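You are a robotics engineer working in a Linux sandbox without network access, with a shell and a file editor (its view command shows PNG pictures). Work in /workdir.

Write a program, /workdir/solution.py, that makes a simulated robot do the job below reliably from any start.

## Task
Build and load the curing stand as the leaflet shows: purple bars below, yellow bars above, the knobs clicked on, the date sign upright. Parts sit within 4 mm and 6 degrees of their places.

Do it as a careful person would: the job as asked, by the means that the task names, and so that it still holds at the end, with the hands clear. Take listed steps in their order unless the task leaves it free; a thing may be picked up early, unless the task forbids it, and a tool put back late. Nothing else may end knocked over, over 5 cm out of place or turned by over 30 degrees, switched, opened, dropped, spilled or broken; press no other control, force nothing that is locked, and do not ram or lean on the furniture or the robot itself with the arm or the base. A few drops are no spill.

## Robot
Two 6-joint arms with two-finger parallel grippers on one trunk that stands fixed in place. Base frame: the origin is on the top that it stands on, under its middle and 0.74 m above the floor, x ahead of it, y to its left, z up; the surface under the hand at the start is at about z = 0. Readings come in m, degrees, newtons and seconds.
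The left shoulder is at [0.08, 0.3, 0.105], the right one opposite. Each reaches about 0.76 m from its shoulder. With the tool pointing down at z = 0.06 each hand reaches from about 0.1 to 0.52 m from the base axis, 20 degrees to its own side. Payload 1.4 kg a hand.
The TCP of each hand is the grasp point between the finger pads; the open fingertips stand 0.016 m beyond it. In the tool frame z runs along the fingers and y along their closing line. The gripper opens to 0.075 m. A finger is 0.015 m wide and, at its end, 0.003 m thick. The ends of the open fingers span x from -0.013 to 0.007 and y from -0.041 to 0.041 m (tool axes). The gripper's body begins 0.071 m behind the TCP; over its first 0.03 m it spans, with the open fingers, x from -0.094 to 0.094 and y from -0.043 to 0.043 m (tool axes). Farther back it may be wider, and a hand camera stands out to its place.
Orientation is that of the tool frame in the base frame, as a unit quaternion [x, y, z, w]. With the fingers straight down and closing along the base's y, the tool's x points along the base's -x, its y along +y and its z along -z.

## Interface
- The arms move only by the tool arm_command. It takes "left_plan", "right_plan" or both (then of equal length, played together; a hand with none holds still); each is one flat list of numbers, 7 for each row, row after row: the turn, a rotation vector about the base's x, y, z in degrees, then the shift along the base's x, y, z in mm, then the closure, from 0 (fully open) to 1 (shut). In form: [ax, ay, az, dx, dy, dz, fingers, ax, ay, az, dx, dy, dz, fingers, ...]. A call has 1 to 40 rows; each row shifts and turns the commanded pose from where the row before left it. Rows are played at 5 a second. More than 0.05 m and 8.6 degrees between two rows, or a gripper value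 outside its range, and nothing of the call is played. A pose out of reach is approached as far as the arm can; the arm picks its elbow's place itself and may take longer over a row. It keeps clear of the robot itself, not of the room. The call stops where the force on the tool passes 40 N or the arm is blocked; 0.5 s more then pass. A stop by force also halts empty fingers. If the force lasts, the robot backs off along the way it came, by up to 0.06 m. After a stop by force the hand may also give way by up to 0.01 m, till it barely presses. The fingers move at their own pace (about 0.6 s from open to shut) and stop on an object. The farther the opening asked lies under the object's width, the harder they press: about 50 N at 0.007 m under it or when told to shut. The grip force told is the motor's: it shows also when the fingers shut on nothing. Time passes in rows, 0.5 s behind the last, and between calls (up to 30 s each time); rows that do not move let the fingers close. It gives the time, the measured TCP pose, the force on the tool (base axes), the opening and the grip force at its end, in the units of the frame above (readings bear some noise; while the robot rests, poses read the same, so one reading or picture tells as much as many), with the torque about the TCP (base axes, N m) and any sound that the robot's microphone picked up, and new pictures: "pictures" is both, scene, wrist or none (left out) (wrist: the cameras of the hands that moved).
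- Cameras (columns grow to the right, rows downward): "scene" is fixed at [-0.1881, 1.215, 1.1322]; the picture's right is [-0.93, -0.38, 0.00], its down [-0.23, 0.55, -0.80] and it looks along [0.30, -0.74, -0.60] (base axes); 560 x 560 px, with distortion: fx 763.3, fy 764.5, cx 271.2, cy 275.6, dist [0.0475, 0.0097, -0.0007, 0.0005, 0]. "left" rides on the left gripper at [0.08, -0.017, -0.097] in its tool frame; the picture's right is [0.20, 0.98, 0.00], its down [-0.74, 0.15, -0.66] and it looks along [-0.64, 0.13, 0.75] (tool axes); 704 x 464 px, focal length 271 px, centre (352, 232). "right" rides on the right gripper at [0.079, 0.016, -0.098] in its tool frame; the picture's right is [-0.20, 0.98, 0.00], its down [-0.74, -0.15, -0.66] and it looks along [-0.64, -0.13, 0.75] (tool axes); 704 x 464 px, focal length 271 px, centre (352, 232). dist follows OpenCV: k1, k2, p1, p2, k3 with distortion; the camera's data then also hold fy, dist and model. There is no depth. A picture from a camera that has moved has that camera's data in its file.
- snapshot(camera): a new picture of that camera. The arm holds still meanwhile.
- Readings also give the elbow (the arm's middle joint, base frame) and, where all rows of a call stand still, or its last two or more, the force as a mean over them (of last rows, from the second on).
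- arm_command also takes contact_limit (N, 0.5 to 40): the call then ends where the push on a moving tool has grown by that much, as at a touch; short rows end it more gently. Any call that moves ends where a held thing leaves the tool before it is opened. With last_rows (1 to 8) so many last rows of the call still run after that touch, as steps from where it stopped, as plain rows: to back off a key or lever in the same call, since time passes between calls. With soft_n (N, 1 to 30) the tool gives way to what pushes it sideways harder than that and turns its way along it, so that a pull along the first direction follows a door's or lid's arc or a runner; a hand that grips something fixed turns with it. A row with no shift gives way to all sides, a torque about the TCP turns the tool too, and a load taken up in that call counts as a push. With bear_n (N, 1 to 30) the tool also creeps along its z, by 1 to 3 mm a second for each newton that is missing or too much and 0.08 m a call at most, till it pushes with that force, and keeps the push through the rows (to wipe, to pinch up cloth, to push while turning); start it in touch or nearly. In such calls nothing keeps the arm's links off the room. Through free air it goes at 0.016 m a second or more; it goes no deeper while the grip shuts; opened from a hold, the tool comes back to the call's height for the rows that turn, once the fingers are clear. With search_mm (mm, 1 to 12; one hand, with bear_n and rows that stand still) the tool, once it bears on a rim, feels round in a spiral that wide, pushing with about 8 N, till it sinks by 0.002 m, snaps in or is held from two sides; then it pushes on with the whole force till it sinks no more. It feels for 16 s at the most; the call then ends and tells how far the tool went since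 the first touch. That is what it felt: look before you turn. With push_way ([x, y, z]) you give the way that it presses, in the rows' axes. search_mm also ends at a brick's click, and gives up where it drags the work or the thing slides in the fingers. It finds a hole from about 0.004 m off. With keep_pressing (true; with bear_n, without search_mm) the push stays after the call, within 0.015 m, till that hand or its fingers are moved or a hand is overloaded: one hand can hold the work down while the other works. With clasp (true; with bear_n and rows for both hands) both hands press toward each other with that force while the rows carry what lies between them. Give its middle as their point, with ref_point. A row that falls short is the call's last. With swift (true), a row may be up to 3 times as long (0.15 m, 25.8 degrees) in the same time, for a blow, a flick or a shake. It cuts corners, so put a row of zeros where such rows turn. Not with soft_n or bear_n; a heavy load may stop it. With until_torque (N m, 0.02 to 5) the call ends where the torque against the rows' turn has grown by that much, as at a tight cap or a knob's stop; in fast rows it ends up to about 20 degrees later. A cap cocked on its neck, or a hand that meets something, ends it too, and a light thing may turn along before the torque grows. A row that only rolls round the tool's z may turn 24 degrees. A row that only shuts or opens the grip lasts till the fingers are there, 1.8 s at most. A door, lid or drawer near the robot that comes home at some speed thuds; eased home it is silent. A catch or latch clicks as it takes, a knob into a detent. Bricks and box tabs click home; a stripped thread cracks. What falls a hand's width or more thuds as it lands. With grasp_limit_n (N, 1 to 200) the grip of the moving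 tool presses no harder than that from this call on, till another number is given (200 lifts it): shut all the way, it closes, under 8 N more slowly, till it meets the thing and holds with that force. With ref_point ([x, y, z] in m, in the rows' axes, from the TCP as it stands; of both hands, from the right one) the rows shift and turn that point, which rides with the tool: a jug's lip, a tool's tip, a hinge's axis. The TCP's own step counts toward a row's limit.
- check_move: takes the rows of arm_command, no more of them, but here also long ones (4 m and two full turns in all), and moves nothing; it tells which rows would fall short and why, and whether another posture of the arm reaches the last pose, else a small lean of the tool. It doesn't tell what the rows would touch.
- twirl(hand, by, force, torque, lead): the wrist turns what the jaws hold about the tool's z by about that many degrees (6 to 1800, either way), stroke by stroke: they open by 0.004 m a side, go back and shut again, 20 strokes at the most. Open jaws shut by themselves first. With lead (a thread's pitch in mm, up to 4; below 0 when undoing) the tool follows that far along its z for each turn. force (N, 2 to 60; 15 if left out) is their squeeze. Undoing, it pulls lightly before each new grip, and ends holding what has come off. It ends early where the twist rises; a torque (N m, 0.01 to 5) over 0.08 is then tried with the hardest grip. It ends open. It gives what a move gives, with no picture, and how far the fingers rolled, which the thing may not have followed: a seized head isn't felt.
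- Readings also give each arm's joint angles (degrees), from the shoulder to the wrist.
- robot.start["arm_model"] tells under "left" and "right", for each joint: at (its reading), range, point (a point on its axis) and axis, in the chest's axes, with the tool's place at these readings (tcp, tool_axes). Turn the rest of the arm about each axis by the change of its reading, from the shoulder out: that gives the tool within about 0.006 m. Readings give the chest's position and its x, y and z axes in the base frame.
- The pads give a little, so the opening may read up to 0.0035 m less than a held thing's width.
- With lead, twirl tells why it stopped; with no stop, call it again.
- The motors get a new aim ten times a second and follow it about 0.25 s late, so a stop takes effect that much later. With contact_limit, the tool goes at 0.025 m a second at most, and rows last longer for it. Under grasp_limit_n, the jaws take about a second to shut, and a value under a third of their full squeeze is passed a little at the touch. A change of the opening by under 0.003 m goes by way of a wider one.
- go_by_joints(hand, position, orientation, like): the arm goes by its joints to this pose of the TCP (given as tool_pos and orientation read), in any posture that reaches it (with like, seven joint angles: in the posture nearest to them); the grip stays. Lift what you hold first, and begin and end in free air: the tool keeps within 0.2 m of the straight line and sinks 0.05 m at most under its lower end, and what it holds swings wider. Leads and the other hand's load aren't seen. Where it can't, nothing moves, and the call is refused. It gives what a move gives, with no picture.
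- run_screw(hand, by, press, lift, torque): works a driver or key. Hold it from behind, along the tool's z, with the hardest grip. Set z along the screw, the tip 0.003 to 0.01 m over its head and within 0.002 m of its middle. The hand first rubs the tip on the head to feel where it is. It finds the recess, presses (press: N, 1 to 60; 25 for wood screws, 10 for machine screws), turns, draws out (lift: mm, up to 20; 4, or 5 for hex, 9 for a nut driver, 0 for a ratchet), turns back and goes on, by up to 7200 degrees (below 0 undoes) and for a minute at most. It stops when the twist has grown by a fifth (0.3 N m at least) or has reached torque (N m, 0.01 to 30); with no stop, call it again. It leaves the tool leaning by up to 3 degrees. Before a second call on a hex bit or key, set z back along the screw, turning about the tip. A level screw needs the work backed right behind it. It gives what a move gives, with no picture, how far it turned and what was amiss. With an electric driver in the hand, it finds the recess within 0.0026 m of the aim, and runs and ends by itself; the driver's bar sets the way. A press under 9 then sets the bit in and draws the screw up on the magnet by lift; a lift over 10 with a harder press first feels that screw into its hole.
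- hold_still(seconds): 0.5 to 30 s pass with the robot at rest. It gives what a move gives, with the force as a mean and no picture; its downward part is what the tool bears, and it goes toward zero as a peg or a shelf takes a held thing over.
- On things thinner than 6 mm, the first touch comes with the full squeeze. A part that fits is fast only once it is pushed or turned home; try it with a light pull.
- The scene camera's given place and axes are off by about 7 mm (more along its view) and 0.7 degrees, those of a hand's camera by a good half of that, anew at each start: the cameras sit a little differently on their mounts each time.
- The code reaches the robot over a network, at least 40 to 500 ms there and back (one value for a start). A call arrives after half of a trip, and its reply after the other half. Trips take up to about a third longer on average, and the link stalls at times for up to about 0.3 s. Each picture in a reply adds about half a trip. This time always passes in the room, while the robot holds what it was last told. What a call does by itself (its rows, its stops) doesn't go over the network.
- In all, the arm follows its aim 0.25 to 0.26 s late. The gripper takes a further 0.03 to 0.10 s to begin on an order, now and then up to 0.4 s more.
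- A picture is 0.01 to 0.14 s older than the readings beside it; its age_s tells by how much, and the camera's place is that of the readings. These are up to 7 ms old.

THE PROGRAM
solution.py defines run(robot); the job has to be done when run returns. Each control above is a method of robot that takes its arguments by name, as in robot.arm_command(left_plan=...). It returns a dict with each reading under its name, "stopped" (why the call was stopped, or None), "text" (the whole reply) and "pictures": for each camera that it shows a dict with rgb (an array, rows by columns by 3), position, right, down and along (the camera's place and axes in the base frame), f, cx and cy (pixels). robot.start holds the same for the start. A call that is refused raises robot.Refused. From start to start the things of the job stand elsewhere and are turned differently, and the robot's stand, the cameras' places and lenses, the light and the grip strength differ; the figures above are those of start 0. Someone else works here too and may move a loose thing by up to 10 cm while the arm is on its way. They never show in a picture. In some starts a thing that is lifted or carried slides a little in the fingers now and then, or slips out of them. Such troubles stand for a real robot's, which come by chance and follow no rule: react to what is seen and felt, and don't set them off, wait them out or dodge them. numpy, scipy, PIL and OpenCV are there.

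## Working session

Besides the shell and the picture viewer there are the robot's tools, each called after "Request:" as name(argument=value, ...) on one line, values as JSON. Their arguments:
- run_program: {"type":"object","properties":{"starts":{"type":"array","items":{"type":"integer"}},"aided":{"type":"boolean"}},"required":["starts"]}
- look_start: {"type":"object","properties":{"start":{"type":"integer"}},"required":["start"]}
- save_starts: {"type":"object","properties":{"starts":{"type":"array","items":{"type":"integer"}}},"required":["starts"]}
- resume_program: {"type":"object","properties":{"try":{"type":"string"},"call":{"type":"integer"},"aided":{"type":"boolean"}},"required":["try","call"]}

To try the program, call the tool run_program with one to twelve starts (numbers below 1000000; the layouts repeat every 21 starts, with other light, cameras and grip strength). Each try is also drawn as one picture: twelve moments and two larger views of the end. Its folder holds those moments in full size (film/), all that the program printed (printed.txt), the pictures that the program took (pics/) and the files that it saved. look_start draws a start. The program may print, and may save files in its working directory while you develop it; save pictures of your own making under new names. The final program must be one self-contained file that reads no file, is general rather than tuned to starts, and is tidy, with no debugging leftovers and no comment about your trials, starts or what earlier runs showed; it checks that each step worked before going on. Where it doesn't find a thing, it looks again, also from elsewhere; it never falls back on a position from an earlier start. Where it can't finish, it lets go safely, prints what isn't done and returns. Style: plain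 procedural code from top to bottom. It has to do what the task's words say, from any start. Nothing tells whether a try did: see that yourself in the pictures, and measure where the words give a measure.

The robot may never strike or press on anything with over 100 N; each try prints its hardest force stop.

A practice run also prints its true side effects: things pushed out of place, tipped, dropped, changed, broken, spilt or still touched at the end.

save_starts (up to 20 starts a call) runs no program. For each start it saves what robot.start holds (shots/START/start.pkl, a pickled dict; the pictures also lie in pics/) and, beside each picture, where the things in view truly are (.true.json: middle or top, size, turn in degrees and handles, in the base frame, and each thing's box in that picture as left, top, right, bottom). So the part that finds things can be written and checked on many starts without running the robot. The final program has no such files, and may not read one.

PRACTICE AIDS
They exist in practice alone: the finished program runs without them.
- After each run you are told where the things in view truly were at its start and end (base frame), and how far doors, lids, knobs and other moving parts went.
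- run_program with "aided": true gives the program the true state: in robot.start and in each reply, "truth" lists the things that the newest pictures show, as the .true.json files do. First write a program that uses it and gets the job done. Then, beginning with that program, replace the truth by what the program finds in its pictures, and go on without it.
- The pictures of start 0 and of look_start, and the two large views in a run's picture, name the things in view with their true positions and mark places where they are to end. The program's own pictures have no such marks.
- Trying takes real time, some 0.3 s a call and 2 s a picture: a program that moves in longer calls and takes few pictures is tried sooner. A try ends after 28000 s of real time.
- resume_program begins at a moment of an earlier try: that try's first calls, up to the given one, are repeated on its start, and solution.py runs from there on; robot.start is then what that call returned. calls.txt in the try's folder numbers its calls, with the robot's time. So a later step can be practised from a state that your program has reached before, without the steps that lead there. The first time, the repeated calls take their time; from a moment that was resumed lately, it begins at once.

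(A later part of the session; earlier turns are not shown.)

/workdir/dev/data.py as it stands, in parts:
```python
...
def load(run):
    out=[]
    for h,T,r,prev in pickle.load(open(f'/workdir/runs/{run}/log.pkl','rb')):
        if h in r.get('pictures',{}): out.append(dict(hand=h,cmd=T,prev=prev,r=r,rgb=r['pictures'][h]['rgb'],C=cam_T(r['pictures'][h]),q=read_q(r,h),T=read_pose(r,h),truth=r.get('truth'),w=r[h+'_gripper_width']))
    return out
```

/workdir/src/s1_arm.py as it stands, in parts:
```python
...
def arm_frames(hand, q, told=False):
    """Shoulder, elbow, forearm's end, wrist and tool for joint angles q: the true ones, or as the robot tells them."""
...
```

```bash
cd /workdir; cat src/s9*
```

```text
from s8_survey import *


# ---------------------------------------------------------------- taking and placing

# How widely each try feels round for the seat, and how far it sinks in each row.
SEARCHES = np.array([(2, 0.55), (3, 0.4), (4, 0.4), (3, 0.3), (5, 0.3), (4, 0.3)]) / 1000


def see_stand(view, kind):
    """Fits the part of the stand that the next parts go on, and moves all that is built along with it."""
    anchor = the(kind)
    posts = [thing for thing in with_riders(anchor) if thing["kind"] == "post"]
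    riders = [("post", inv(anchor["T"]) @ post["T"]) for post in posts]
    seen = refit([view], dict(anchor, riders=riders), spread(0.08, 0.3, 1.5, 0.6), without(anchor, *posts))
    dbg('  stand', kind, '%.2f %d' % (seen['match'], seen['shown']), step_between(anchor['T'], seen['T'])[3:] * 1e3, np.degrees(step_between(anchor['T'], seen['T'])[:3]), 'doubt', seen['doubt'][3:] * 1e3)
    if seen["match"] > 0.5:
        move_along(the("base"), seen["T"] @ inv(anchor["T"]))
    elif seen["shown"] > 80:
        raise RuntimeError("the stand is not where it was")


def holds(hand, width):
    return -0.0045 < ARMS[hand]["width"] - width < 0.002 and ARMS[hand]["width"] > 0.001


def see_load(view, thing):
    """Fits the held thing, which can only have slid or turned between the pads; gives how far it has newly slid down."""
    if not holds(view["hand"], thing["width"]):
        raise RuntimeError(f"the {thing['kind']} part has slipped")
    back = inv(view["tool"])
    others = [dict(other, T=back @ other["T"]) for other in without(thing)]
    in_hand, down = dict(view, tool=np.eye(4), C=back @ view["C"]), -back[:3, Z] * [1, 0, 1]
    sigma = np.r_[np.radians([0.4, 2.5, 0.4]), 0.0012, 0.0005, 0.0012]
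    tries = [refit([in_hand], dict(thing, T=shift(*(drop * down)) @ thing["taken"]), sigma, others) for drop in (0, 0.005, 0.01, 0.015, 0.02)]
    held = max(tries, key=lambda seen: seen["match"] + 0.06 * (seen is tries[0]))
    slid = (held["T"] - thing["taken"])[:3, 3] @ down
    dbg('  load', '%.2f %d' % (held['match'], held['shown']), '(%.2f)' % tries[0]['match'], step_between(thing['taken'], held['T'])[3:] * 1e3, np.degrees(step_between(thing['taken'], held['T'])[:3]), 'doubt', held['doubt'][3:] * 1e3, truth(dict(thing, T=view['tool'] @ held['T'])))
    if held["match"] > 0.35:
        thing["grip"] = held["T"]
    thing["T"] = view["tool"] @ thing["grip"]
    if held["match"] < SURE or slid < 0.003:
        return 0
    thing["taken"] = held["T"]
    return slid


def widest_opening(hand, tool, width):
    q = joints_of(hand, np.array([backed(tool, distance) for distance in (0.004, 0.016, 0.03)]))
    openings = np.minimum(width + np.array([0.06, 0.04, 0.03, 0.02, 0.014]), OPEN)
    return openings[np.argmax([min(clearance(hand, q, opening, obstacles(hand)).min(), 0.007) for opening in openings])]


def take(robot, move):
    """Looks at the thing from close by, grips it and lifts it. False if it has to be planned for anew."""
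    hand, thing, tool = move["hand"], move["thing"], move["take"]
    kind = PARTS[thing["kind"]]
    width = kind["widths"][move["grip"]]
    travel(robot, hand, joints_of(hand, backed(tool, kind["rise"])), widest_opening(hand, tool, width))
    view = look(robot, hand)
    seen = refit([view], thing, spread(2, 2, 3, 1.5) if thing.get("tumbled") else spread(0.15, 2, 3, 0.4), without(thing))
    step = step_between(thing["T"], seen["T"])
    dbg('  target', 'open %.0f' % (ARMS[hand]['opening'] * 1e3), '%.2f %d' % (seen['match'], seen['shown']), step[3:] * 1e3, np.degrees(step[:3]), 'doubt', seen['doubt'][3:] * 1e3, truth(seen))
    if seen["match"] < SURE:
        if "on" not in thing:
            lose(thing)
        raise RuntimeError(f"the {thing['kind']} part is not where it was")
    tool, thing["T"] = seen["T"] @ inv(thing["T"]) @ tool, seen["T"]
    if np.linalg.norm(step[3:]) > 0.008 or np.linalg.norm(step[:3]) > np.radians(8):
        return False
    slide(robot, hand, backed(tool, 0.004))
    if settle(robot, hand, tool, 0.0012) > 0.005:
        raise RuntimeError(f"the hand does not get round the {thing['kind']} part")
    set_jaws(robot, hand, 0)
    dbg('  shut', ARMS[hand]['width'], step_between(tool, tool_now(hand))[3:] * 1e3)
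    if not holds(hand, width):
        raise RuntimeError(f"the grip on the {thing['kind']} part has failed")
    grip = shift(*(inv(tool_now(hand)) @ tool)[:3, 3] * [1, 0, 1]) @ inv(kind["grips"][move["grip"]])
    thing.update(grip=grip, taken=grip, width=width, home=(tool_now(hand) @ grip, thing.pop("on", None)))
    ARMS[hand]["load"] = thing
    ease(robot, hand, backed(tool, kind["entry"] + 0.008))
    slide(robot, hand, backed(tool, kind["rise"]))
    return True


def line_up(robot, hand, anchor, seat):
    """Looks at the load and the stand, and gives the tool's pose at which the load is in its seat."""
    thing, view = ARMS[hand]["load"], look(robot, hand)
    see_load(view, thing)
    if anchor:
        see_stand(view, anchor)
    seat = the(anchor)["T"] @ seat if anchor else seat
    dbg('  miss', step_between(thing['T'], seat)[3:] * 1e3, np.degrees(step_between(thing['T'], seat)[:3]))
    return seat @ inv(thing["grip"])


def snapped(hand):
    return ARMS[hand]["heard"].rfind("snap") > ARMS[hand]["heard"].rfind("pop")


def open_jaws(robot, hand, by):
    relax(robot, hand)
    set_jaws(robot, hand, min(ARMS[hand]["width"] + by, OPEN))


def click_on(robot, hand, goal):
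    """Presses the knob harder and harder until it snaps on and stays on when the jaws open."""
    for force in (0, 8, 14, 22):
        if force:
            ease(robot, hand, goal, force=force)
        if snapped(hand):
            open_jaws(robot, hand, 0.008)
            if snapped(hand):
                return True
            set_jaws(robot, hand, 0)
    return False


def seat_load(robot, hand, seat, depth, anchor=None):
    """Carries the load over its seat (a pose on the anchor, or on the table), and feels it in by that depth."""
    thing = ARMS[hand]["load"]
    rise = PARTS[thing["kind"]]["rise"]
    travel(robot, hand, joints_of(hand, up((the(anchor)["T"] @ seat if anchor else seat) @ inv(thing["grip"]), rise)), load=thing)
    for circle, pace in SEARCHES:
        goal = line_up(robot, hand, anchor, seat)
        slide(robot, hand, up(goal, depth + 0.008))
        settle(robot, hand, up(goal, depth + 0.005))
        goal = line_up(robot, hand, anchor, seat)
        if (np.abs(step_between(tool_now(hand), up(goal, depth + 0.005))[3:]) > [0.0008, 0.0008, 0.003]).any():
            settle(robot, hand, up(goal, depth + 0.005))
        ARMS[hand]["heard"] = ""
        if ease(robot, hand, up(goal, max(depth - 0.0075, -0.001)), pace, circle * (depth > 0)) < 0.0045:
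            ease(robot, hand, goal, 0.0015, 0.001 * (depth > 0), 3)
        clicks = thing["kind"] == "knob" and anchor
        slack = 0.006 if clicks else 0.0035
        if tool_now(hand)[Z, 3] - goal[Z, 3] > slack:
            goal = up(goal, see_load(look(robot, hand), thing))
        if tool_now(hand)[Z, 3] - goal[Z, 3] < slack and (not clicks or click_on(robot, hand, goal)):
            return
        relax(robot, hand)
        back_out(robot, hand)
    raise RuntimeError(f"the {thing['kind']} part does not go in")


def let_go(robot, hand):
    """Opens the jaws a little and draws the hand back."""
    ARMS[hand].update(load=None, droop=np.zeros(6))
    if ARMS[hand]["opening"] == 0:
        open_jaws(robot, hand, 0.015)
    back_out(robot, hand)


def stand_upright(robot, hand, seat):
    """Lets the sign drop to the slot's floor between half-open jaws, and guides its top edge upright with them."""
    sign, slot = ARMS[hand]["load"], place_pose("sign", 0)
    pinched = the("base")["T"] @ seat @ shift(0, 0, 0.037)
    guide = moved(pinched, np.r_[np.radians(5) * slot[:3, X], up(slot, 0.042)[:3, 3] - pinched[:3, 3]]) @ shift(0, 0, -0.037) @ inv(sign["grip"])
    relax(robot, hand)
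    for attempt in range(4):
        if attempt:
            ease(robot, hand, guide)
            settle(robot, hand, guide, 0.0012)
        set_jaws(robot, hand, 0.0075)
        if not attempt:
            ease(robot, hand, guide, 0.001)
        set_jaws(robot, hand, 0.018)
        ease(robot, hand, up(guide, 0.025))
        seen = refit([look(robot, hand)], dict(sign, T=slot), spread(3, 0.5, 0.5, 0.7), without(sign))
        dbg('  upright', '%.2f %d' % (seen['match'], seen['shown']), (inv(slot) @ seen['T'])[:3, 3] * 1e3, np.degrees(step_between(np.eye(4), inv(slot) @ seen['T'])[:3]), truth(seen))
        if seen["T"][Z, Z] > np.cos(np.radians(3.5)):
            break


def check_place(robot, hand, thing):
    """Looks whether the thing that was let go sits in its place."""
    view = look(robot, hand)
    see_stand(view, "deck" if thing["kind"] == "deck" else PARTS[thing["kind"]]["anchor"])
    seen = refit([view], thing, spread(2, 1.5, 1.5, 1.5), without(thing))
    dbg('  check', '%.2f %d' % (seen['match'], seen['shown']), step_between(thing['T'], seen['T'])[3:] * 1e3, np.degrees(step_between(thing['T'], seen['T'])[:3]), 'doubt', seen['doubt'][3:] * 1e3, truth(thing))
    if thing["kind"] != "knob" and seen["shown"] > 15 and (seen["match"] < 0.4 or not sits_in(seen, thing["place"])):
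        del thing["place"], thing["on"]
        thing.update(T=seen["T"], tumbled=True)
        raise RuntimeError(f"the {thing['kind']} part is not in its place")


def choose_move(robot, kind, chance):
    """Plans the next move for a part of that kind, and makes sure that the arm can go through with it."""
    for _ in range(40):
        move = plan_move(kind, chance)
        hand, rise = move["hand"], PARTS[kind]["rise"]
        dbg(kind, hand, 'grip', move['grip'], 'place', move['place'], '%.1f' % move['rating'], move['thing']['T'][:3, 3])
        park(robot, "left" if hand == "right" else "right")
        load, width = dict(kind=kind, grip=inv(PARTS[kind]["grips"][move["grip"]])), PARTS[kind]["widths"][move["grip"]]
        ends = joints_of(hand, np.array([backed(move["take"], rise), up(move["put"], rise)]))
        strikes = 2 * [tool for tool in (move["take"], move["put"]) if not in_reach(robot, hand, tool)]
        if not strikes and find_path(hand, *ends, width, obstacles(hand, move["thing"]), load) is None:
            strikes = [move["take"], move["put"]]
        if not strikes:
            return move
        STRUCK[hand] += [joints_of(hand, tool) for tool in strikes]
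    raise RuntimeError(f"no hand gets to a {kind} part and its place")


def carry_out(robot, move):
    """Takes one part and sets it in its place, or on a spot of the table."""
    hand, thing = move["hand"], move["thing"]
    kind = PARTS[thing["kind"]]
    seat = move["put"] @ inv(kind["grips"][move["grip"]])
    if move["place"] is not None:
        seat = inv(the(kind["anchor"])["T"]) @ seat
    if thing["kind"] == "deck" and move["place"] is not None:  # once in the hand, it hides the posts
        travel(robot, hand, joints_of(hand, up(move["put"], kind["rise"])))
        see_stand(look(robot, hand), "base")
    if not take(robot, move):
        return
    if move["place"] is None:
        seat_load(robot, hand, seat, 0)
        thing.update(T=seat, tumbled=False)
        let_go(robot, hand)
        return
    seat_load(robot, hand, seat, kind["entry"] - kind["releases"][move["grip"], Z, 3], kind["anchor"])
    thing.update(T=place_pose(thing["kind"], move["place"]), place=move["place"], on="base", tumbled=False)
    if thing["kind"] == "sign":
        stand_upright(robot, hand, seat)
    let_go(robot, hand)
    check_place(robot, hand, thing)


def put_back(robot, hand):
    """Sets the load down where it was taken; if that has failed before, on whatever lies under it."""
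    thing = ARMS[hand]["load"]
    home, carrier = thing.pop("home", (None, None))
    relax(robot, hand)
    if home is None:
        take_stock(robot.arm_command(**{hand + "_plan": [0, 0, 0, 0, 0, -10, 1] * 35}, contact_limit=8), hand)
        thing.update(T=tool_now(hand) @ thing["grip"], tumbled=True)
        ARMS[hand]["hover"] = tool_now(hand)[Z, 3] + 0.04
        return
    back_out(robot, hand)
    seat_load(robot, hand, home, PARTS[thing["kind"]]["entry"] if carrier else 0)
    thing.update(T=home, **({"on": carrier} if carrier else {}))


def clear_hands(robot):
    """Puts back what a hand still holds, notes what it has lost, and parks both hands."""
    for hand, arm in ARMS.items():
        thing = arm["load"]
        if thing and "place" not in thing and holds(hand, thing["width"]):
            put_back(robot, hand)
        elif thing and "place" not in thing:
            thing["T"] = tool_now(hand) @ thing["grip"]
            lose(thing)
        if np.abs(arm["aim"] - PARKED).max() > 3:
            let_go(robot, hand)
            park(robot, hand)
            arm["command"] = tool_of(hand, PARKED, told=True)  # after a stop, only a move to a full pose tells the command exactly
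            robot.go_by_joints(hand=hand, position=arm["command"][:3, 3].tolist(), like=np.insert(PARKED, 2, 0).tolist(),
                               orientation=Rotation.from_matrix(arm["command"][:3, :3]).as_quat().tolist())


def go_on(robot):
    troubles, in_doubt = 0, any(map(missing, WANTED))
    for _ in range(100):
        kind, move = next((kind for kind in PARTS if free_places(kind)), None), None
        if kind is None or troubles > 7:
            break
        checkpoint()
        try:
            if in_doubt:
                clear_hands(robot)
                look_again(robot)
                in_doubt = False
                continue
            move = choose_move(robot, kind, min(troubles, 3))
            carry_out(robot, move)
            troubles = 0 if "place" in move["thing"] else troubles
        except (RuntimeError, robot.Refused) as trouble:
            print("Trouble:", trouble)
            troubles, in_doubt = troubles + 1, True
            if move:
                STRUCK[move["hand"]] += [joints_of(move["hand"], move["put" if ARMS[move["hand"]]["load"] else "take"])]
    checkpoint()
    for _ in range(4):
        try:
            clear_hands(robot)
            break
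        except (RuntimeError, robot.Refused) as trouble:
            print("Trouble:", trouble)
    left = [f"{len(free_places(kind))} x {kind}" for kind in PARTS if free_places(kind)]
    print("Not done: " + ", ".join(left) if left else "The stand is built and loaded.")


def run(robot):
    raise_hands(robot)
    survey(robot)
    go_on(robot)
```

```bash
cd /workdir/dev; cat sc.py; cat lg.py; cat m_self.py; ls ../runs | tail -40; ls ../runs/*/self.pk; cat t_j.py
```

```text
from lg import *
import re
D=[]
for run in runs(16):
    L=log(run); cmd={h:told_tool(L[0][2],h) for h in SIDE}
    for n in L:
        name,kw,r,state=L[n]
        if name=='check_move':
            h='left' if 'left_plan' in kw else 'right'; T=cmd[h]; P=[]
            for row in np.reshape(kw[h+'_plan'],(-1,7)): T=moved(T,np.r_[np.radians(row[:3]),row[3:6]/1e3]); P.append(T)
            m=re.search(r'row ([\d, ]+) \(row (\d+): (.*?); short by ([\d.]+) m and ([\d.]+)',r['text'])
            bad=[int(x) for x in m.group(1).split(',')] if m else []
            D.append(dict(run=run[-2:],n=n,hand=h,q=joints_of(h,np.array(P),True),bad=bad,why=m.group(3) if m else '',short=float(m.group(4)) if m else 0,text=r['text']))
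        elif name=='arm_command':
            for h in SIDE:
                for row in np.reshape(kw.get(h+'_plan',[]),(-1,7)): cmd[h]=moved(cmd[h],np.r_[np.radians(row[:3]),row[3:6]/1e3])
                if h+'_plan' in kw and (r['stopped'] or 'out of reach' in r['text']):
                    cmd[h]=told_tool(r,h)
                    if not r['stopped']: print(run[-2:],n,h,told_joints(r,h).round(),r['text'][r['text'].find('out of reach')-60:][:330].replace('\n',' '))
        elif name=='go_by_joints':
            cmd[kw['hand']]=shift(*kw['position']); cmd[kw['hand']][:3,:3]=Rotation.from_quat(kw['orientation']).as_matrix()
pickle.dump(D,open('../tmp/reach.pk','wb')); print(len(D),sum(bool(d['bad']) for d in D),set(d['why'] for d in D))
from ld import *
from s6_plan import *
def runs(n): return sorted(glob.glob('/workdir/runs/%03d_*'%n))
def log(run):
    if isinstance(run,int): run=runs(run)[0]
    elif '/' not in run: run='/workdir/runs/'+run
    out={}
    with open(run+'/log.pk','rb') as f:
        while True:
            try: n,name,kw,r,state=pickle.load(f)
            except EOFError: break
            out[n]=(name,kw,r,state)
    return out
def view_at(L,n,hand=None):
    name,kw,r,state=L[n]; hand=hand or list(r['pictures'])[0]
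    r=dict(r,pictures={k:dict(p,rgb=cv2.imdecode(p['rgb'],1)) for k,p in r['pictures'].items()})
    ARMS.update(state[0]); THINGS[:]=state[1]
    return make_view(r,hand)
def pics(L): return [n for n in L if L[n][2].get('pictures') and L[n][0]!='start']
def commands(L,h):
    T=told_tool(L[min(L)][2],h); out={}
    for n in L:
        for row in np.reshape(L[n][1].get(h+'_plan',[]),(-1,7)): T=moved(T,np.r_[np.radians(row[:3]),row[3:6]/1e3])
        out[n]=T
    return out
def torque(r,h):
    q=told_joints(r,h); A=tool_of(h,q,True); J=np.array([step_between(A,B) for B in tool_of(h,q+.01*np.eye(6),True)])/np.radians(.01)
    return J@np.r_[r[h+'_ft_torque'],r[h+'_ft_force']]

def run(robot):
    raise_hands(robot)
    out = []
    for hand in SIDE:
        while sum(o[0] == hand for o in out) < 260:
            q = RANDOM.uniform([-100, -60, 80, -20, 35, -115], [110, 30, 172, 87, 145, 115]); T = tool_of(hand, q, True)
            if not (0.015 < T[2, 3] < 0.22 and T[2, 2] < -0.45 and T[0, 3] > -0.03): continue
            p, r = balls_of(hand, q, 0.05, None); p, r = p[:-8], r[:-8]; sh, el = [F[:3, 3] for F in arm_frames(hand, q)[:2]]
            t = np.clip((p - sh) @ (el - sh) / 0.264**2, 0, 1); d = (np.linalg.norm(p - sh - t[:, None] * (el - sh), axis=1) - r).min() - 0.03
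            g = min(d, *[(gaps(p, th) - r).min() for th in (dict(kind='pedestal', T=FOOT[hand]), dict(kind='trunk', T=np.eye(4)))])
            if not -0.025 < g < 0.05: continue
            rows, A = [], ARMS[hand]['command']
            for B in tool_of(hand, np.linspace(np.r_[q[0], PARKED[1:5], q[5]], q, 4), True):
                s = step_between(A, B); rows += [*np.degrees(s[:3]), *(1000 * s[3:]), 0.33]; A = B
            try: reply = robot.check_move(**{hand + '_plan': [float(x) for x in rows]})
            except robot.Refused as e: print('refused', e); continue
            out.append((hand, q, reply['text']))
    import pickle; pickle.dump(out, open('self.pk', 'wb'))
002_start1
003_start2
004_start2
005_start13
005_start14
005_start16
005_start6
006_start2
007_start21
007_start22
007_start24
007_start25
007_start26
007_start29
007_start32
008_start37
009_start37
010_start37
011_start37
012_start37
013_start44
013_start53
013_start55
014_start44
015_start43
015_start44
015_start45
015_start51
015_start53
015_start55
015_start60
016_start43
016_start47
016_start48
016_start49
016_start50
016_start51
016_start53
016_start54
016_start55
../runs/014_start44/self.pk
from scenes import *
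import time,sys
MOUNT=shift(0.08,0,-0.097)
for n in (SURV+[6,7,9,10]+list(range(12,20)))[int(sys.argv[1])::2]:
    set_scene(n); t0=time.time(); msg=[]
    for h in SIDE: ARMS[h].setdefault('mount',MOUNT)
    for kind in PARTS:
        sc=[]
        for _ in range(8):
            if not free_places(kind): break
            try: m=plan_move(kind,0)
            except RuntimeError as e:
                loose=[t for t in THINGS if t['kind']==kind and 'place' not in t]; p=free_places(kind)[0]
                if loose: sc.append('X%s'%loose[0]['T'][:2,3]); loose[0].update(T=place_pose(kind,p),place=p)
                else: THINGS.append(dict(kind=kind,T=place_pose(kind,p),place=p))
                continue
            if m['place'] is None: sc.append('relay%s%.0f'%(m['thing']['T'][:2,3],m['rating'])); m['thing']['T']=m['put']@inv(PARTS[kind]['grips'][m['grip']])
            else:
                if m['rating']<11 or kind in('sign','deck'): sc.append('%s%d:%.1f'%(m['hand'][0],m['grip'],m['rating']))
                m['thing'].update(T=place_pose(kind,m['place']),place=m['place'])
        if sc: msg.append(kind+' '+' '.join(sc))
    print(n,the('base')['T'][:2,3],'%.0fs'%(time.time()-t0),'; '.join(msg),flush=True)
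```

```bash
cd /workdir/dev; python - <<'E'
import pickle
d=pickle.load(open('../tmp/reach.pk','rb'))
print(type(d), len(d))
import numpy as np
np.set_printoptions(precision=0,suppress=True,linewidth=200)
print(d[0])
E
```

```text
<class 'list'> 442
{'run': '43', 'n': 47, 'hand': 'left', 'q': array([[-39., -22.,  90.,  75.,  90.,  -2.],
       [-33., -22.,  90.,  75.,  90.,  -4.],
       [-26., -22.,  90.,  75.,  90.,  -6.],
       [-20., -22.,  90.,  75.,  90.,  -7.],
       [-14., -22.,  90.,  75.,  90.,  -9.],
       [ -8., -22.,  90.,  75.,  90., -11.],
       [ -1., -22.,  90.,  75.,  90., -13.],
       [ -1., -13.,  99.,  64.,  89., -13.],
       [ -1.,  -4., 108.,  52.,  88., -13.],
       [ -1.,   4., 117.,  41.,  86., -13.],
       [ -0.,   3., 119.,  42.,  88., -12.],
       [ -3.,   6., 116.,  40.,  85., -14.]]), 'bad': [], 'why': '', 'short': 0, 'text': 'every row is in reach'}
```

```bash
cd /workdir/dev; export OMP_NUM_THREADS=1 OPENBLAS_NUM_THREADS=1; cat > sc2.py <<'E'
from lg import *
import re
np.set_printoptions(precision=0,suppress=True,linewidth=220)
D=pickle.load(open('../tmp/reach.pk','rb'))
for d in D:
    if d['bad']:
        h=d['hand']; k=d['bad'][0]-1; q=d['q'][k]; F=arm_frames(h,q,True)
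        print(d['run'],d['n'],h[0],d['bad'],'q',q,'tcp',F[4][:3,3]*1e3,'wr',F[3][:3,3]*1e3,'fa',F[2][:3,3]*1e3,'z',F[4][:3,2]*100,'x',F[4][:3,0]*100,'%.0f'%(d['short']*1e3),d['why'][-22:])
S=pickle.load(open('../runs/014_start44/self.pk','rb'))
print(len(S)); import collections
print(collections.Counter(re.sub(r'[\d.]+','#',s[2])[:160] for s in S).most_common(12))
E
python sc2.py; python - <<'E'
import pickle
d=pickle.load(open('/workdir/tmp/reach.pk','rb'))
print([x['text'] for x in d if x['bad']][0])
E
```

```text
43 448 r [10, 11] q [ 49. -38. 148.  65.  60. -78.] tcp [ 103. -179.   45.] wr [ 136. -213.  210.] fa [ 132. -218.  284.] z [-33.  39. -86.] x [ 52. -68. -51.] 12  meet the robot's body
43 450 r [10, 11] q [ 38. -36. 148.  70.  59. -90.] tcp [ 115. -196.   45.] wr [ 148. -231.  210.] fa [ 150. -230.  284.] z [-34.  39. -86.] x [ 52. -68. -52.] 16  meet the robot's body
43 452 r [10, 11, 12] q [-19. -44. 152.  49. 106.  26.] tcp [ 191. -375.   42.] wr [ 172. -340.  209.] fa [ 145. -330.  277.] z [ 27. -39. -88.] x [-59.  66. -47.] 15  meet the robot's body
43 454 r [10, 11, 12] q [  27.  -33.  147.   75.   60. -103.] tcp [ 127. -212.   46.] wr [ 161. -248.  210.] fa [ 170. -243.  284.] z [-34.  40. -85.] x [ 52. -68. -52.] 19  meet the robot's body
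43 483 r [10, 11] q [  28.  -31.  150.   72.   45. -105.] tcp [ 103. -178.   45.] wr [ 160. -248.  192.] fa [ 173. -241.  264.] z [-45.  57. -69.] x [ 41. -55. -73.] 11  meet the robot's body
43 485 r [10, 11] q [ 50. -43. 150.  59.  63. -60.] tcp [ 108. -177.   44.] wr [ 129. -217.  210.] fa [ 119. -230.  282.] z [-22.  45. -87.] x [ 33. -80. -50.] 4  meet the robot's body
43 488 l [11] q [ 86.  16. 115.  -6.  87.  -1.] tcp [  88. -187.   70.] wr [ 88. -76. 201.] fa [ 84. -15. 243.] z [  0. -82. -57.] x [ -2.  57. -82.] 12  meet the robot's body
43 490 l [11] q [ 89.  18. 118. -19.  98.   6.] tcp [  90. -207.   70.] wr [ 69. -81. 185.] fa [ 68. -15. 219.] z [ 16. -88. -45.] x [-11.  44. -89.] 5  meet the robot's body
43 492 r [10, 11, 12] q [ 76. -26. 142.  66.  89. -52.] tcp [ 117. -196.   47.] wr [  95. -157.  213.] fa [  95. -154.  287.] z [  -3.   -3. -100.] x [ 63. -78.   0.] 14  meet the robot's body
43 494 r [10, 11] q [ 60. -35. 146.  66.  75. -68.] tcp [ 116. -197.   46.] wr [ 122. -194.  218.] fa [ 119. -198.  291.] z [-19.  19. -96.] x [ 60. -76. -26.] 15  meet the robot's body
43 496 r [10, 11] q [ 68. -33. 145.  62.  76. -59.] tcp [ 104. -179.   46.] wr [ 109. -177.  218.] fa [ 106. -184.  291.] z [-19.  18. -97.] x [ 60. -76. -26.] 11  meet the robot's body
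43 498 r [10, 11] q [ 82. -22. 140.  64.  89. -47.] tcp [ 105. -179.   48.] wr [  82. -139.  214.] fa [  82. -137.  287.] z [  -3.   -3. -100.] x [ 63. -78.   1.] 9  meet the robot's body
43 500 r [10, 11, 12] q [ 69. -30. 144.  68.  89. -59.] tcp [ 129. -214.   47.] wr [ 107. -174.  213.] fa [ 108. -172.  287.] z [  -3.   -3. -100.] x [ 63. -78.   0.] 15  meet the robot's body
43 502 r [10, 11, 12] q [ 82. -17. 141.  69.  99. -46.] tcp [ 130. -212.   48.] wr [  82. -139.  197.] fa [  84. -123.  269.] z [ 13. -24. -96.] x [ 61. -74.  27.] 15  meet the robot's body
43 504 r [10, 11] q [ -5.  -1. 150.  68.  58.  36.] tcp [ 114. -194.   50.] wr [ 208. -314.  130.] fa [ 252. -318.  189.] z [-46.  58. -68.] x [-41.  54.  74.] 15  meet the robot's body
43 506 r [10, 11, 12] q [ 41. -36. 147.  71.  89.  92.] tcp [ 109. -195.   47.] wr [ 145. -227.  212.] fa [ 148. -224.  286.] z [  -5.   -2. -100.] x [-63.  78.   2.] 17  meet the robot's body
43 508 r [10, 11, 12] q [ 20. -32. 150.  69.  75.  70.] tcp [ 110. -193.   48.] wr [ 170. -261.  194.] fa [ 179. -258.  268.] z [-20.  21. -96.] x [-59.  75.  29.] 15  meet the robot's body
43 510 r [10, 11, 12] q [ 51. -35. 147.  71.  89. 103.] tcp [  97. -178.   47.] wr [ 132. -209.  212.] fa [ 134. -207.  286.] z [  -4.   -2. -100.] x [-63.  78.   1.] 14  meet the robot's body
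43 512 r [10, 11] q [ -3. -14. 148.  69.  67.  44.] tcp [ 125. -210.   49.] wr [ 204. -308.  166.] fa [ 233. -309.  234.] z [-34.  41. -84.] x [-52.  67.  54.] 12  meet the robot's body
43 514 r [10, 11] q [-11.   3. 146.  70.  61.  31.] tcp [ 127. -211.   50.] wr [ 221. -331.  130.] fa [ 267. -340.  187.] z [-45.  58. -67.] x [-41.  54.  74.] 11  meet the robot's body
43 516 r [10, 11] q [ 50. -36. 146.  69.  74. -78.] tcp [ 128. -214.   46.] wr [ 134. -211.  217.] fa [ 133. -213.  291.] z [-20.  19. -96.] x [ 59. -76. -27.] 15  meet the robot's body
43 518 r [10, 11, 12] q [ 30. -36. 147.  71.  89.  81.] tcp [ 122. -211.   47.] wr [ 157. -244.  212.] fa [ 161. -242.  286.] z [  -5.   -1. -100.] x [-63.  78.   2.] 14  meet the robot's body
43 520 r [10, 11] q [ 10. -28. 148.  70.  76.  61.] tcp [ 123. -210.   48.] wr [ 183. -278.  194.] fa [ 195. -276.  267.] z [-20.  21. -96.] x [-59.  75.  29.] 13  meet the robot's body
43 522 r [10, 11, 12] q [ 53. -33. 145.  75. 103. 104.] tcp [ 122. -213.   46.] wr [ 131. -207.  218.] fa [ 136. -200.  291.] z [ 11. -23. -97.] x [-62.  75. -25.] 16  meet the robot's body
43 524 r [10, 11, 12] q [ 30. -34. 151.  68.  74.  81.] tcp [  97. -177.   47.] wr [ 157. -244.  194.] fa [ 162. -241.  268.] z [-20.  20. -96.] x [-59.  76.  28.] 18  meet the robot's body
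43 526 r [10, 11, 12] q [ 73. -24. 141.  65.  89. -40.] tcp [ 117. -196.   47.] wr [ 105. -151.  213.] fa [ 105. -149.  287.] z [  -3.   -3. -100.] x [ 40. -92.   1.] 15  meet the robot's body
43 528 r [10, 11] q [ 67. -33. 145.  59.  78. -46.] tcp [ 109. -177.   46.] wr [ 113. -174.  218.] fa [ 109. -184.  291.] z [-13.  22. -97.] x [ 38. -89. -25.] 3  meet the robot's body
43 530 r [10, 11] q [ 81.  -9. 136.  69.  96. -32.] tcp [ 117. -195.   49.] wr [  89. -111.  197.] fa [ 92. -92. 268.] z [  7. -27. -96.] x [ 40. -87.  28.] 13  meet the robot's body
43 532 r [10, 11, 12] q [ 78. -14. 139.  69.  97. -35.] tcp [ 125. -215.   49.] wr [  97. -131.  196.] fa [ 101. -113.  268.] z [  6. -27. -96.] x [ 40. -87.  28.] 18  meet the robot's body
43 534 r [10, 11, 12] q [ 86. -26. 142.  65.  89. -58.] tcp [ 101. -182.   47.] wr [  70. -151.  214.] fa [  70. -149.  288.] z [  -3.   -3. -100.] x [ 81. -59.  -0.] 17  meet the robot's body
43 536 r [10, 11, 12] q [ 93. -17. 141.  68. 100. -50.] tcp [ 118. -195.   48.] wr [  53. -137.  197.] fa [  52. -122.  270.] z [ 18. -19. -96.] x [ 79. -56.  26.] 18  meet the robot's body
43 538 r [11] q [ 81.  -4. 131.  70.  95. -22.] tcp [ 111. -183.   53.] wr [ 93. -92. 197.] fa [ 96. -70. 268.] z [  5. -31. -95.] x [ 24. -92.  31.] 5  meet the robot's body
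43 540 r [10, 11, 12] q [ 86.   6. 130.  74. 101. -25.] tcp [ 117. -192.   51.] wr [ 75. -75. 170.] fa [ 77. -39. 234.] z [ 16. -50. -85.] x [ 37. -77.  52.] 12  meet the robot's body
43 542 r [10, 11, 12] q [ 81.   8. 128.  75.  99. -21.] tcp [ 117. -192.   51.] wr [ 96. -69. 170.] fa [101. -32. 233.] z [  7. -52. -85.] x [ 23. -82.  52.] 12  meet the robot's body
43 544 r [10, 11, 12] q [102. -17. 141.  68. 100. -51.] tcp [  99. -184.   49.] wr [  26. -140.  198.] fa [  23. -125.  270.] z [ 21. -16. -96.] x [ 87. -42.  26.] 23  meet the robot's body
43 546 r [9, 10, 11, 12] q [117. -12. 124.  71. 103. -44.] tcp [  45. -120.   99.] wr [ -33. -113.  252.] fa [ -35. -109.  326.] z [ 23.   5. -97.] x [ 92. -34.  20.] 22  meet the robot's body
43 641 l [11] q [ 91.  19. 117. -18. 108.  13.] tcp [  93. -207.   70.] wr [ 52. -85. 185.] fa [ 53. -19. 220.] z [ 30. -84. -45.] x [-20.  41. -89.] 11  meet the robot's body
43 786 l [10, 11, 12] q [ 87.  21. 106.   4.  94.   6.] tcp [  96. -198.   64.] wr [  82. -101.  206.] fa [ 79. -45. 254.] z [ 12. -75. -65.] x [-14.  64. -76.] 11  meet the robot's body
53 589 l [11] q [-54. -36. 146.  69.  81.  28.] tcp [144. 339.  54.] wr [128. 395. 217.] fa [127. 393. 290.] z [ 14.  -7. -99.] x [-14. -99.   5.] 12  meet the robot's body
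53 591 l [11] q [-63. -26. 144.  71.  75.  17.] tcp [144. 339.  59.] wr [124. 424. 207.] fa [129. 434. 280.] z [ 17. -26. -95.] x [-17. -96.  23.] 4  meet the robot's body
53 593 l [10, 11] q [-65. -37. 147.  68.  74.  17.] tcp [148. 348.  60.] wr [108. 404. 217.] fa [106. 400. 291.] z [ 28.  -7. -96.] x [-14. -99.   4.] 12  meet the robot's body
520
[('every row is in reach', 177), ("left hand would fall short: row # (row #: the arm would meet the robot's body; short by # m and # degrees; no clear posture reaches the last pose from here; it ", 46), ('left hand would fall short: row #, #, #, # (row #: joint # at its end (# is at the shoulder); short by # m and # degrees; another posture of the arm reaches the', 46), ("right hand would fall short: row # (row #: the arm would meet the robot's body; short by # m and # degrees; no clear posture reaches the last pose from here; it", 40), ('right hand would fall short: row #, #, #, # (row #: joint # at its end (# is at the shoulder); short by # m and # degrees; another posture of the arm reaches th', 39), ("left hand would fall short: row # (row #: the arm would meet the robot's body; short by # m and # degrees; no clear posture reaches the last pose from here)", 30), ('left hand would fall short: row #, #, #, # (row #: joint # at its end (# is at the shoulder); short by # m and # degrees; no clear posture reaches the last pose', 29), ('right hand would fall short: row #, #, #, # (row #: joint # at its end (# is at the shoulder); short by # m and # degrees; no clear posture reaches the last pos', 27), ("right hand would fall short: row # (row #: the arm would meet the robot's body; short by # m and # degrees; no clear posture reaches the last pose from here)", 26), ('right hand would fall short: row # (row #: joint # at its end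 (# is at the shoulder); short by # m and # degrees; another posture of the arm reaches the last po', 17), ('left hand would fall short: row # (row #: joint # at its end (# is at the shoulder); short by # m and # degrees; another posture of the arm reaches the last pos', 9), ('right hand would fall short: row #, #, # (row #: joint # at its end (# is at the shoulder); short by # m and # degrees; another posture of the arm reaches the l', 8)]
right hand would fall short: row 10, 11 (row 10: the arm would meet the robot's body; short by 0.012 m and 2.0 degrees; another posture of the arm reaches the last pose)
```

```bash
cd /workdir; ls runs/016_start43 | head -20; ls runs/016_start43/film; python - <<'E'
import cv2
a=cv2.imread('/workdir/shots/1/pics/000_scene.png'); b=cv2.imread('/workdir/shots/11/pics/000_scene.png')
import numpy as np
cv2.imwrite('/workdir/tmp/m.png',np.hstack([cv2.resize(x,None,fx=1.5,fy=1.5,interpolation=cv2.INTER_CUBIC) for x in (a,b)]))
E
```

```text
calls.txt
cp046.pk
cp069.pk
cp095.pk
cp123.pk
cp153.pk
cp178.pk
cp202.pk
cp231.pk
cp255.pk
cp283.pk
cp309.pk
cp336.pk
cp363.pk
cp394.pk
cp421.pk
cp447.pk
cp482.pk
cp547.pk
cp587.pk
00_0s.png
01_58s.png
02_163s.png
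03_296s.png
04_457s.png
05_705s.png
06_1088s.png
07_1340s.png
08_1652s.png
09_2046s.png
10_2813s.png
11_3152s.png
```

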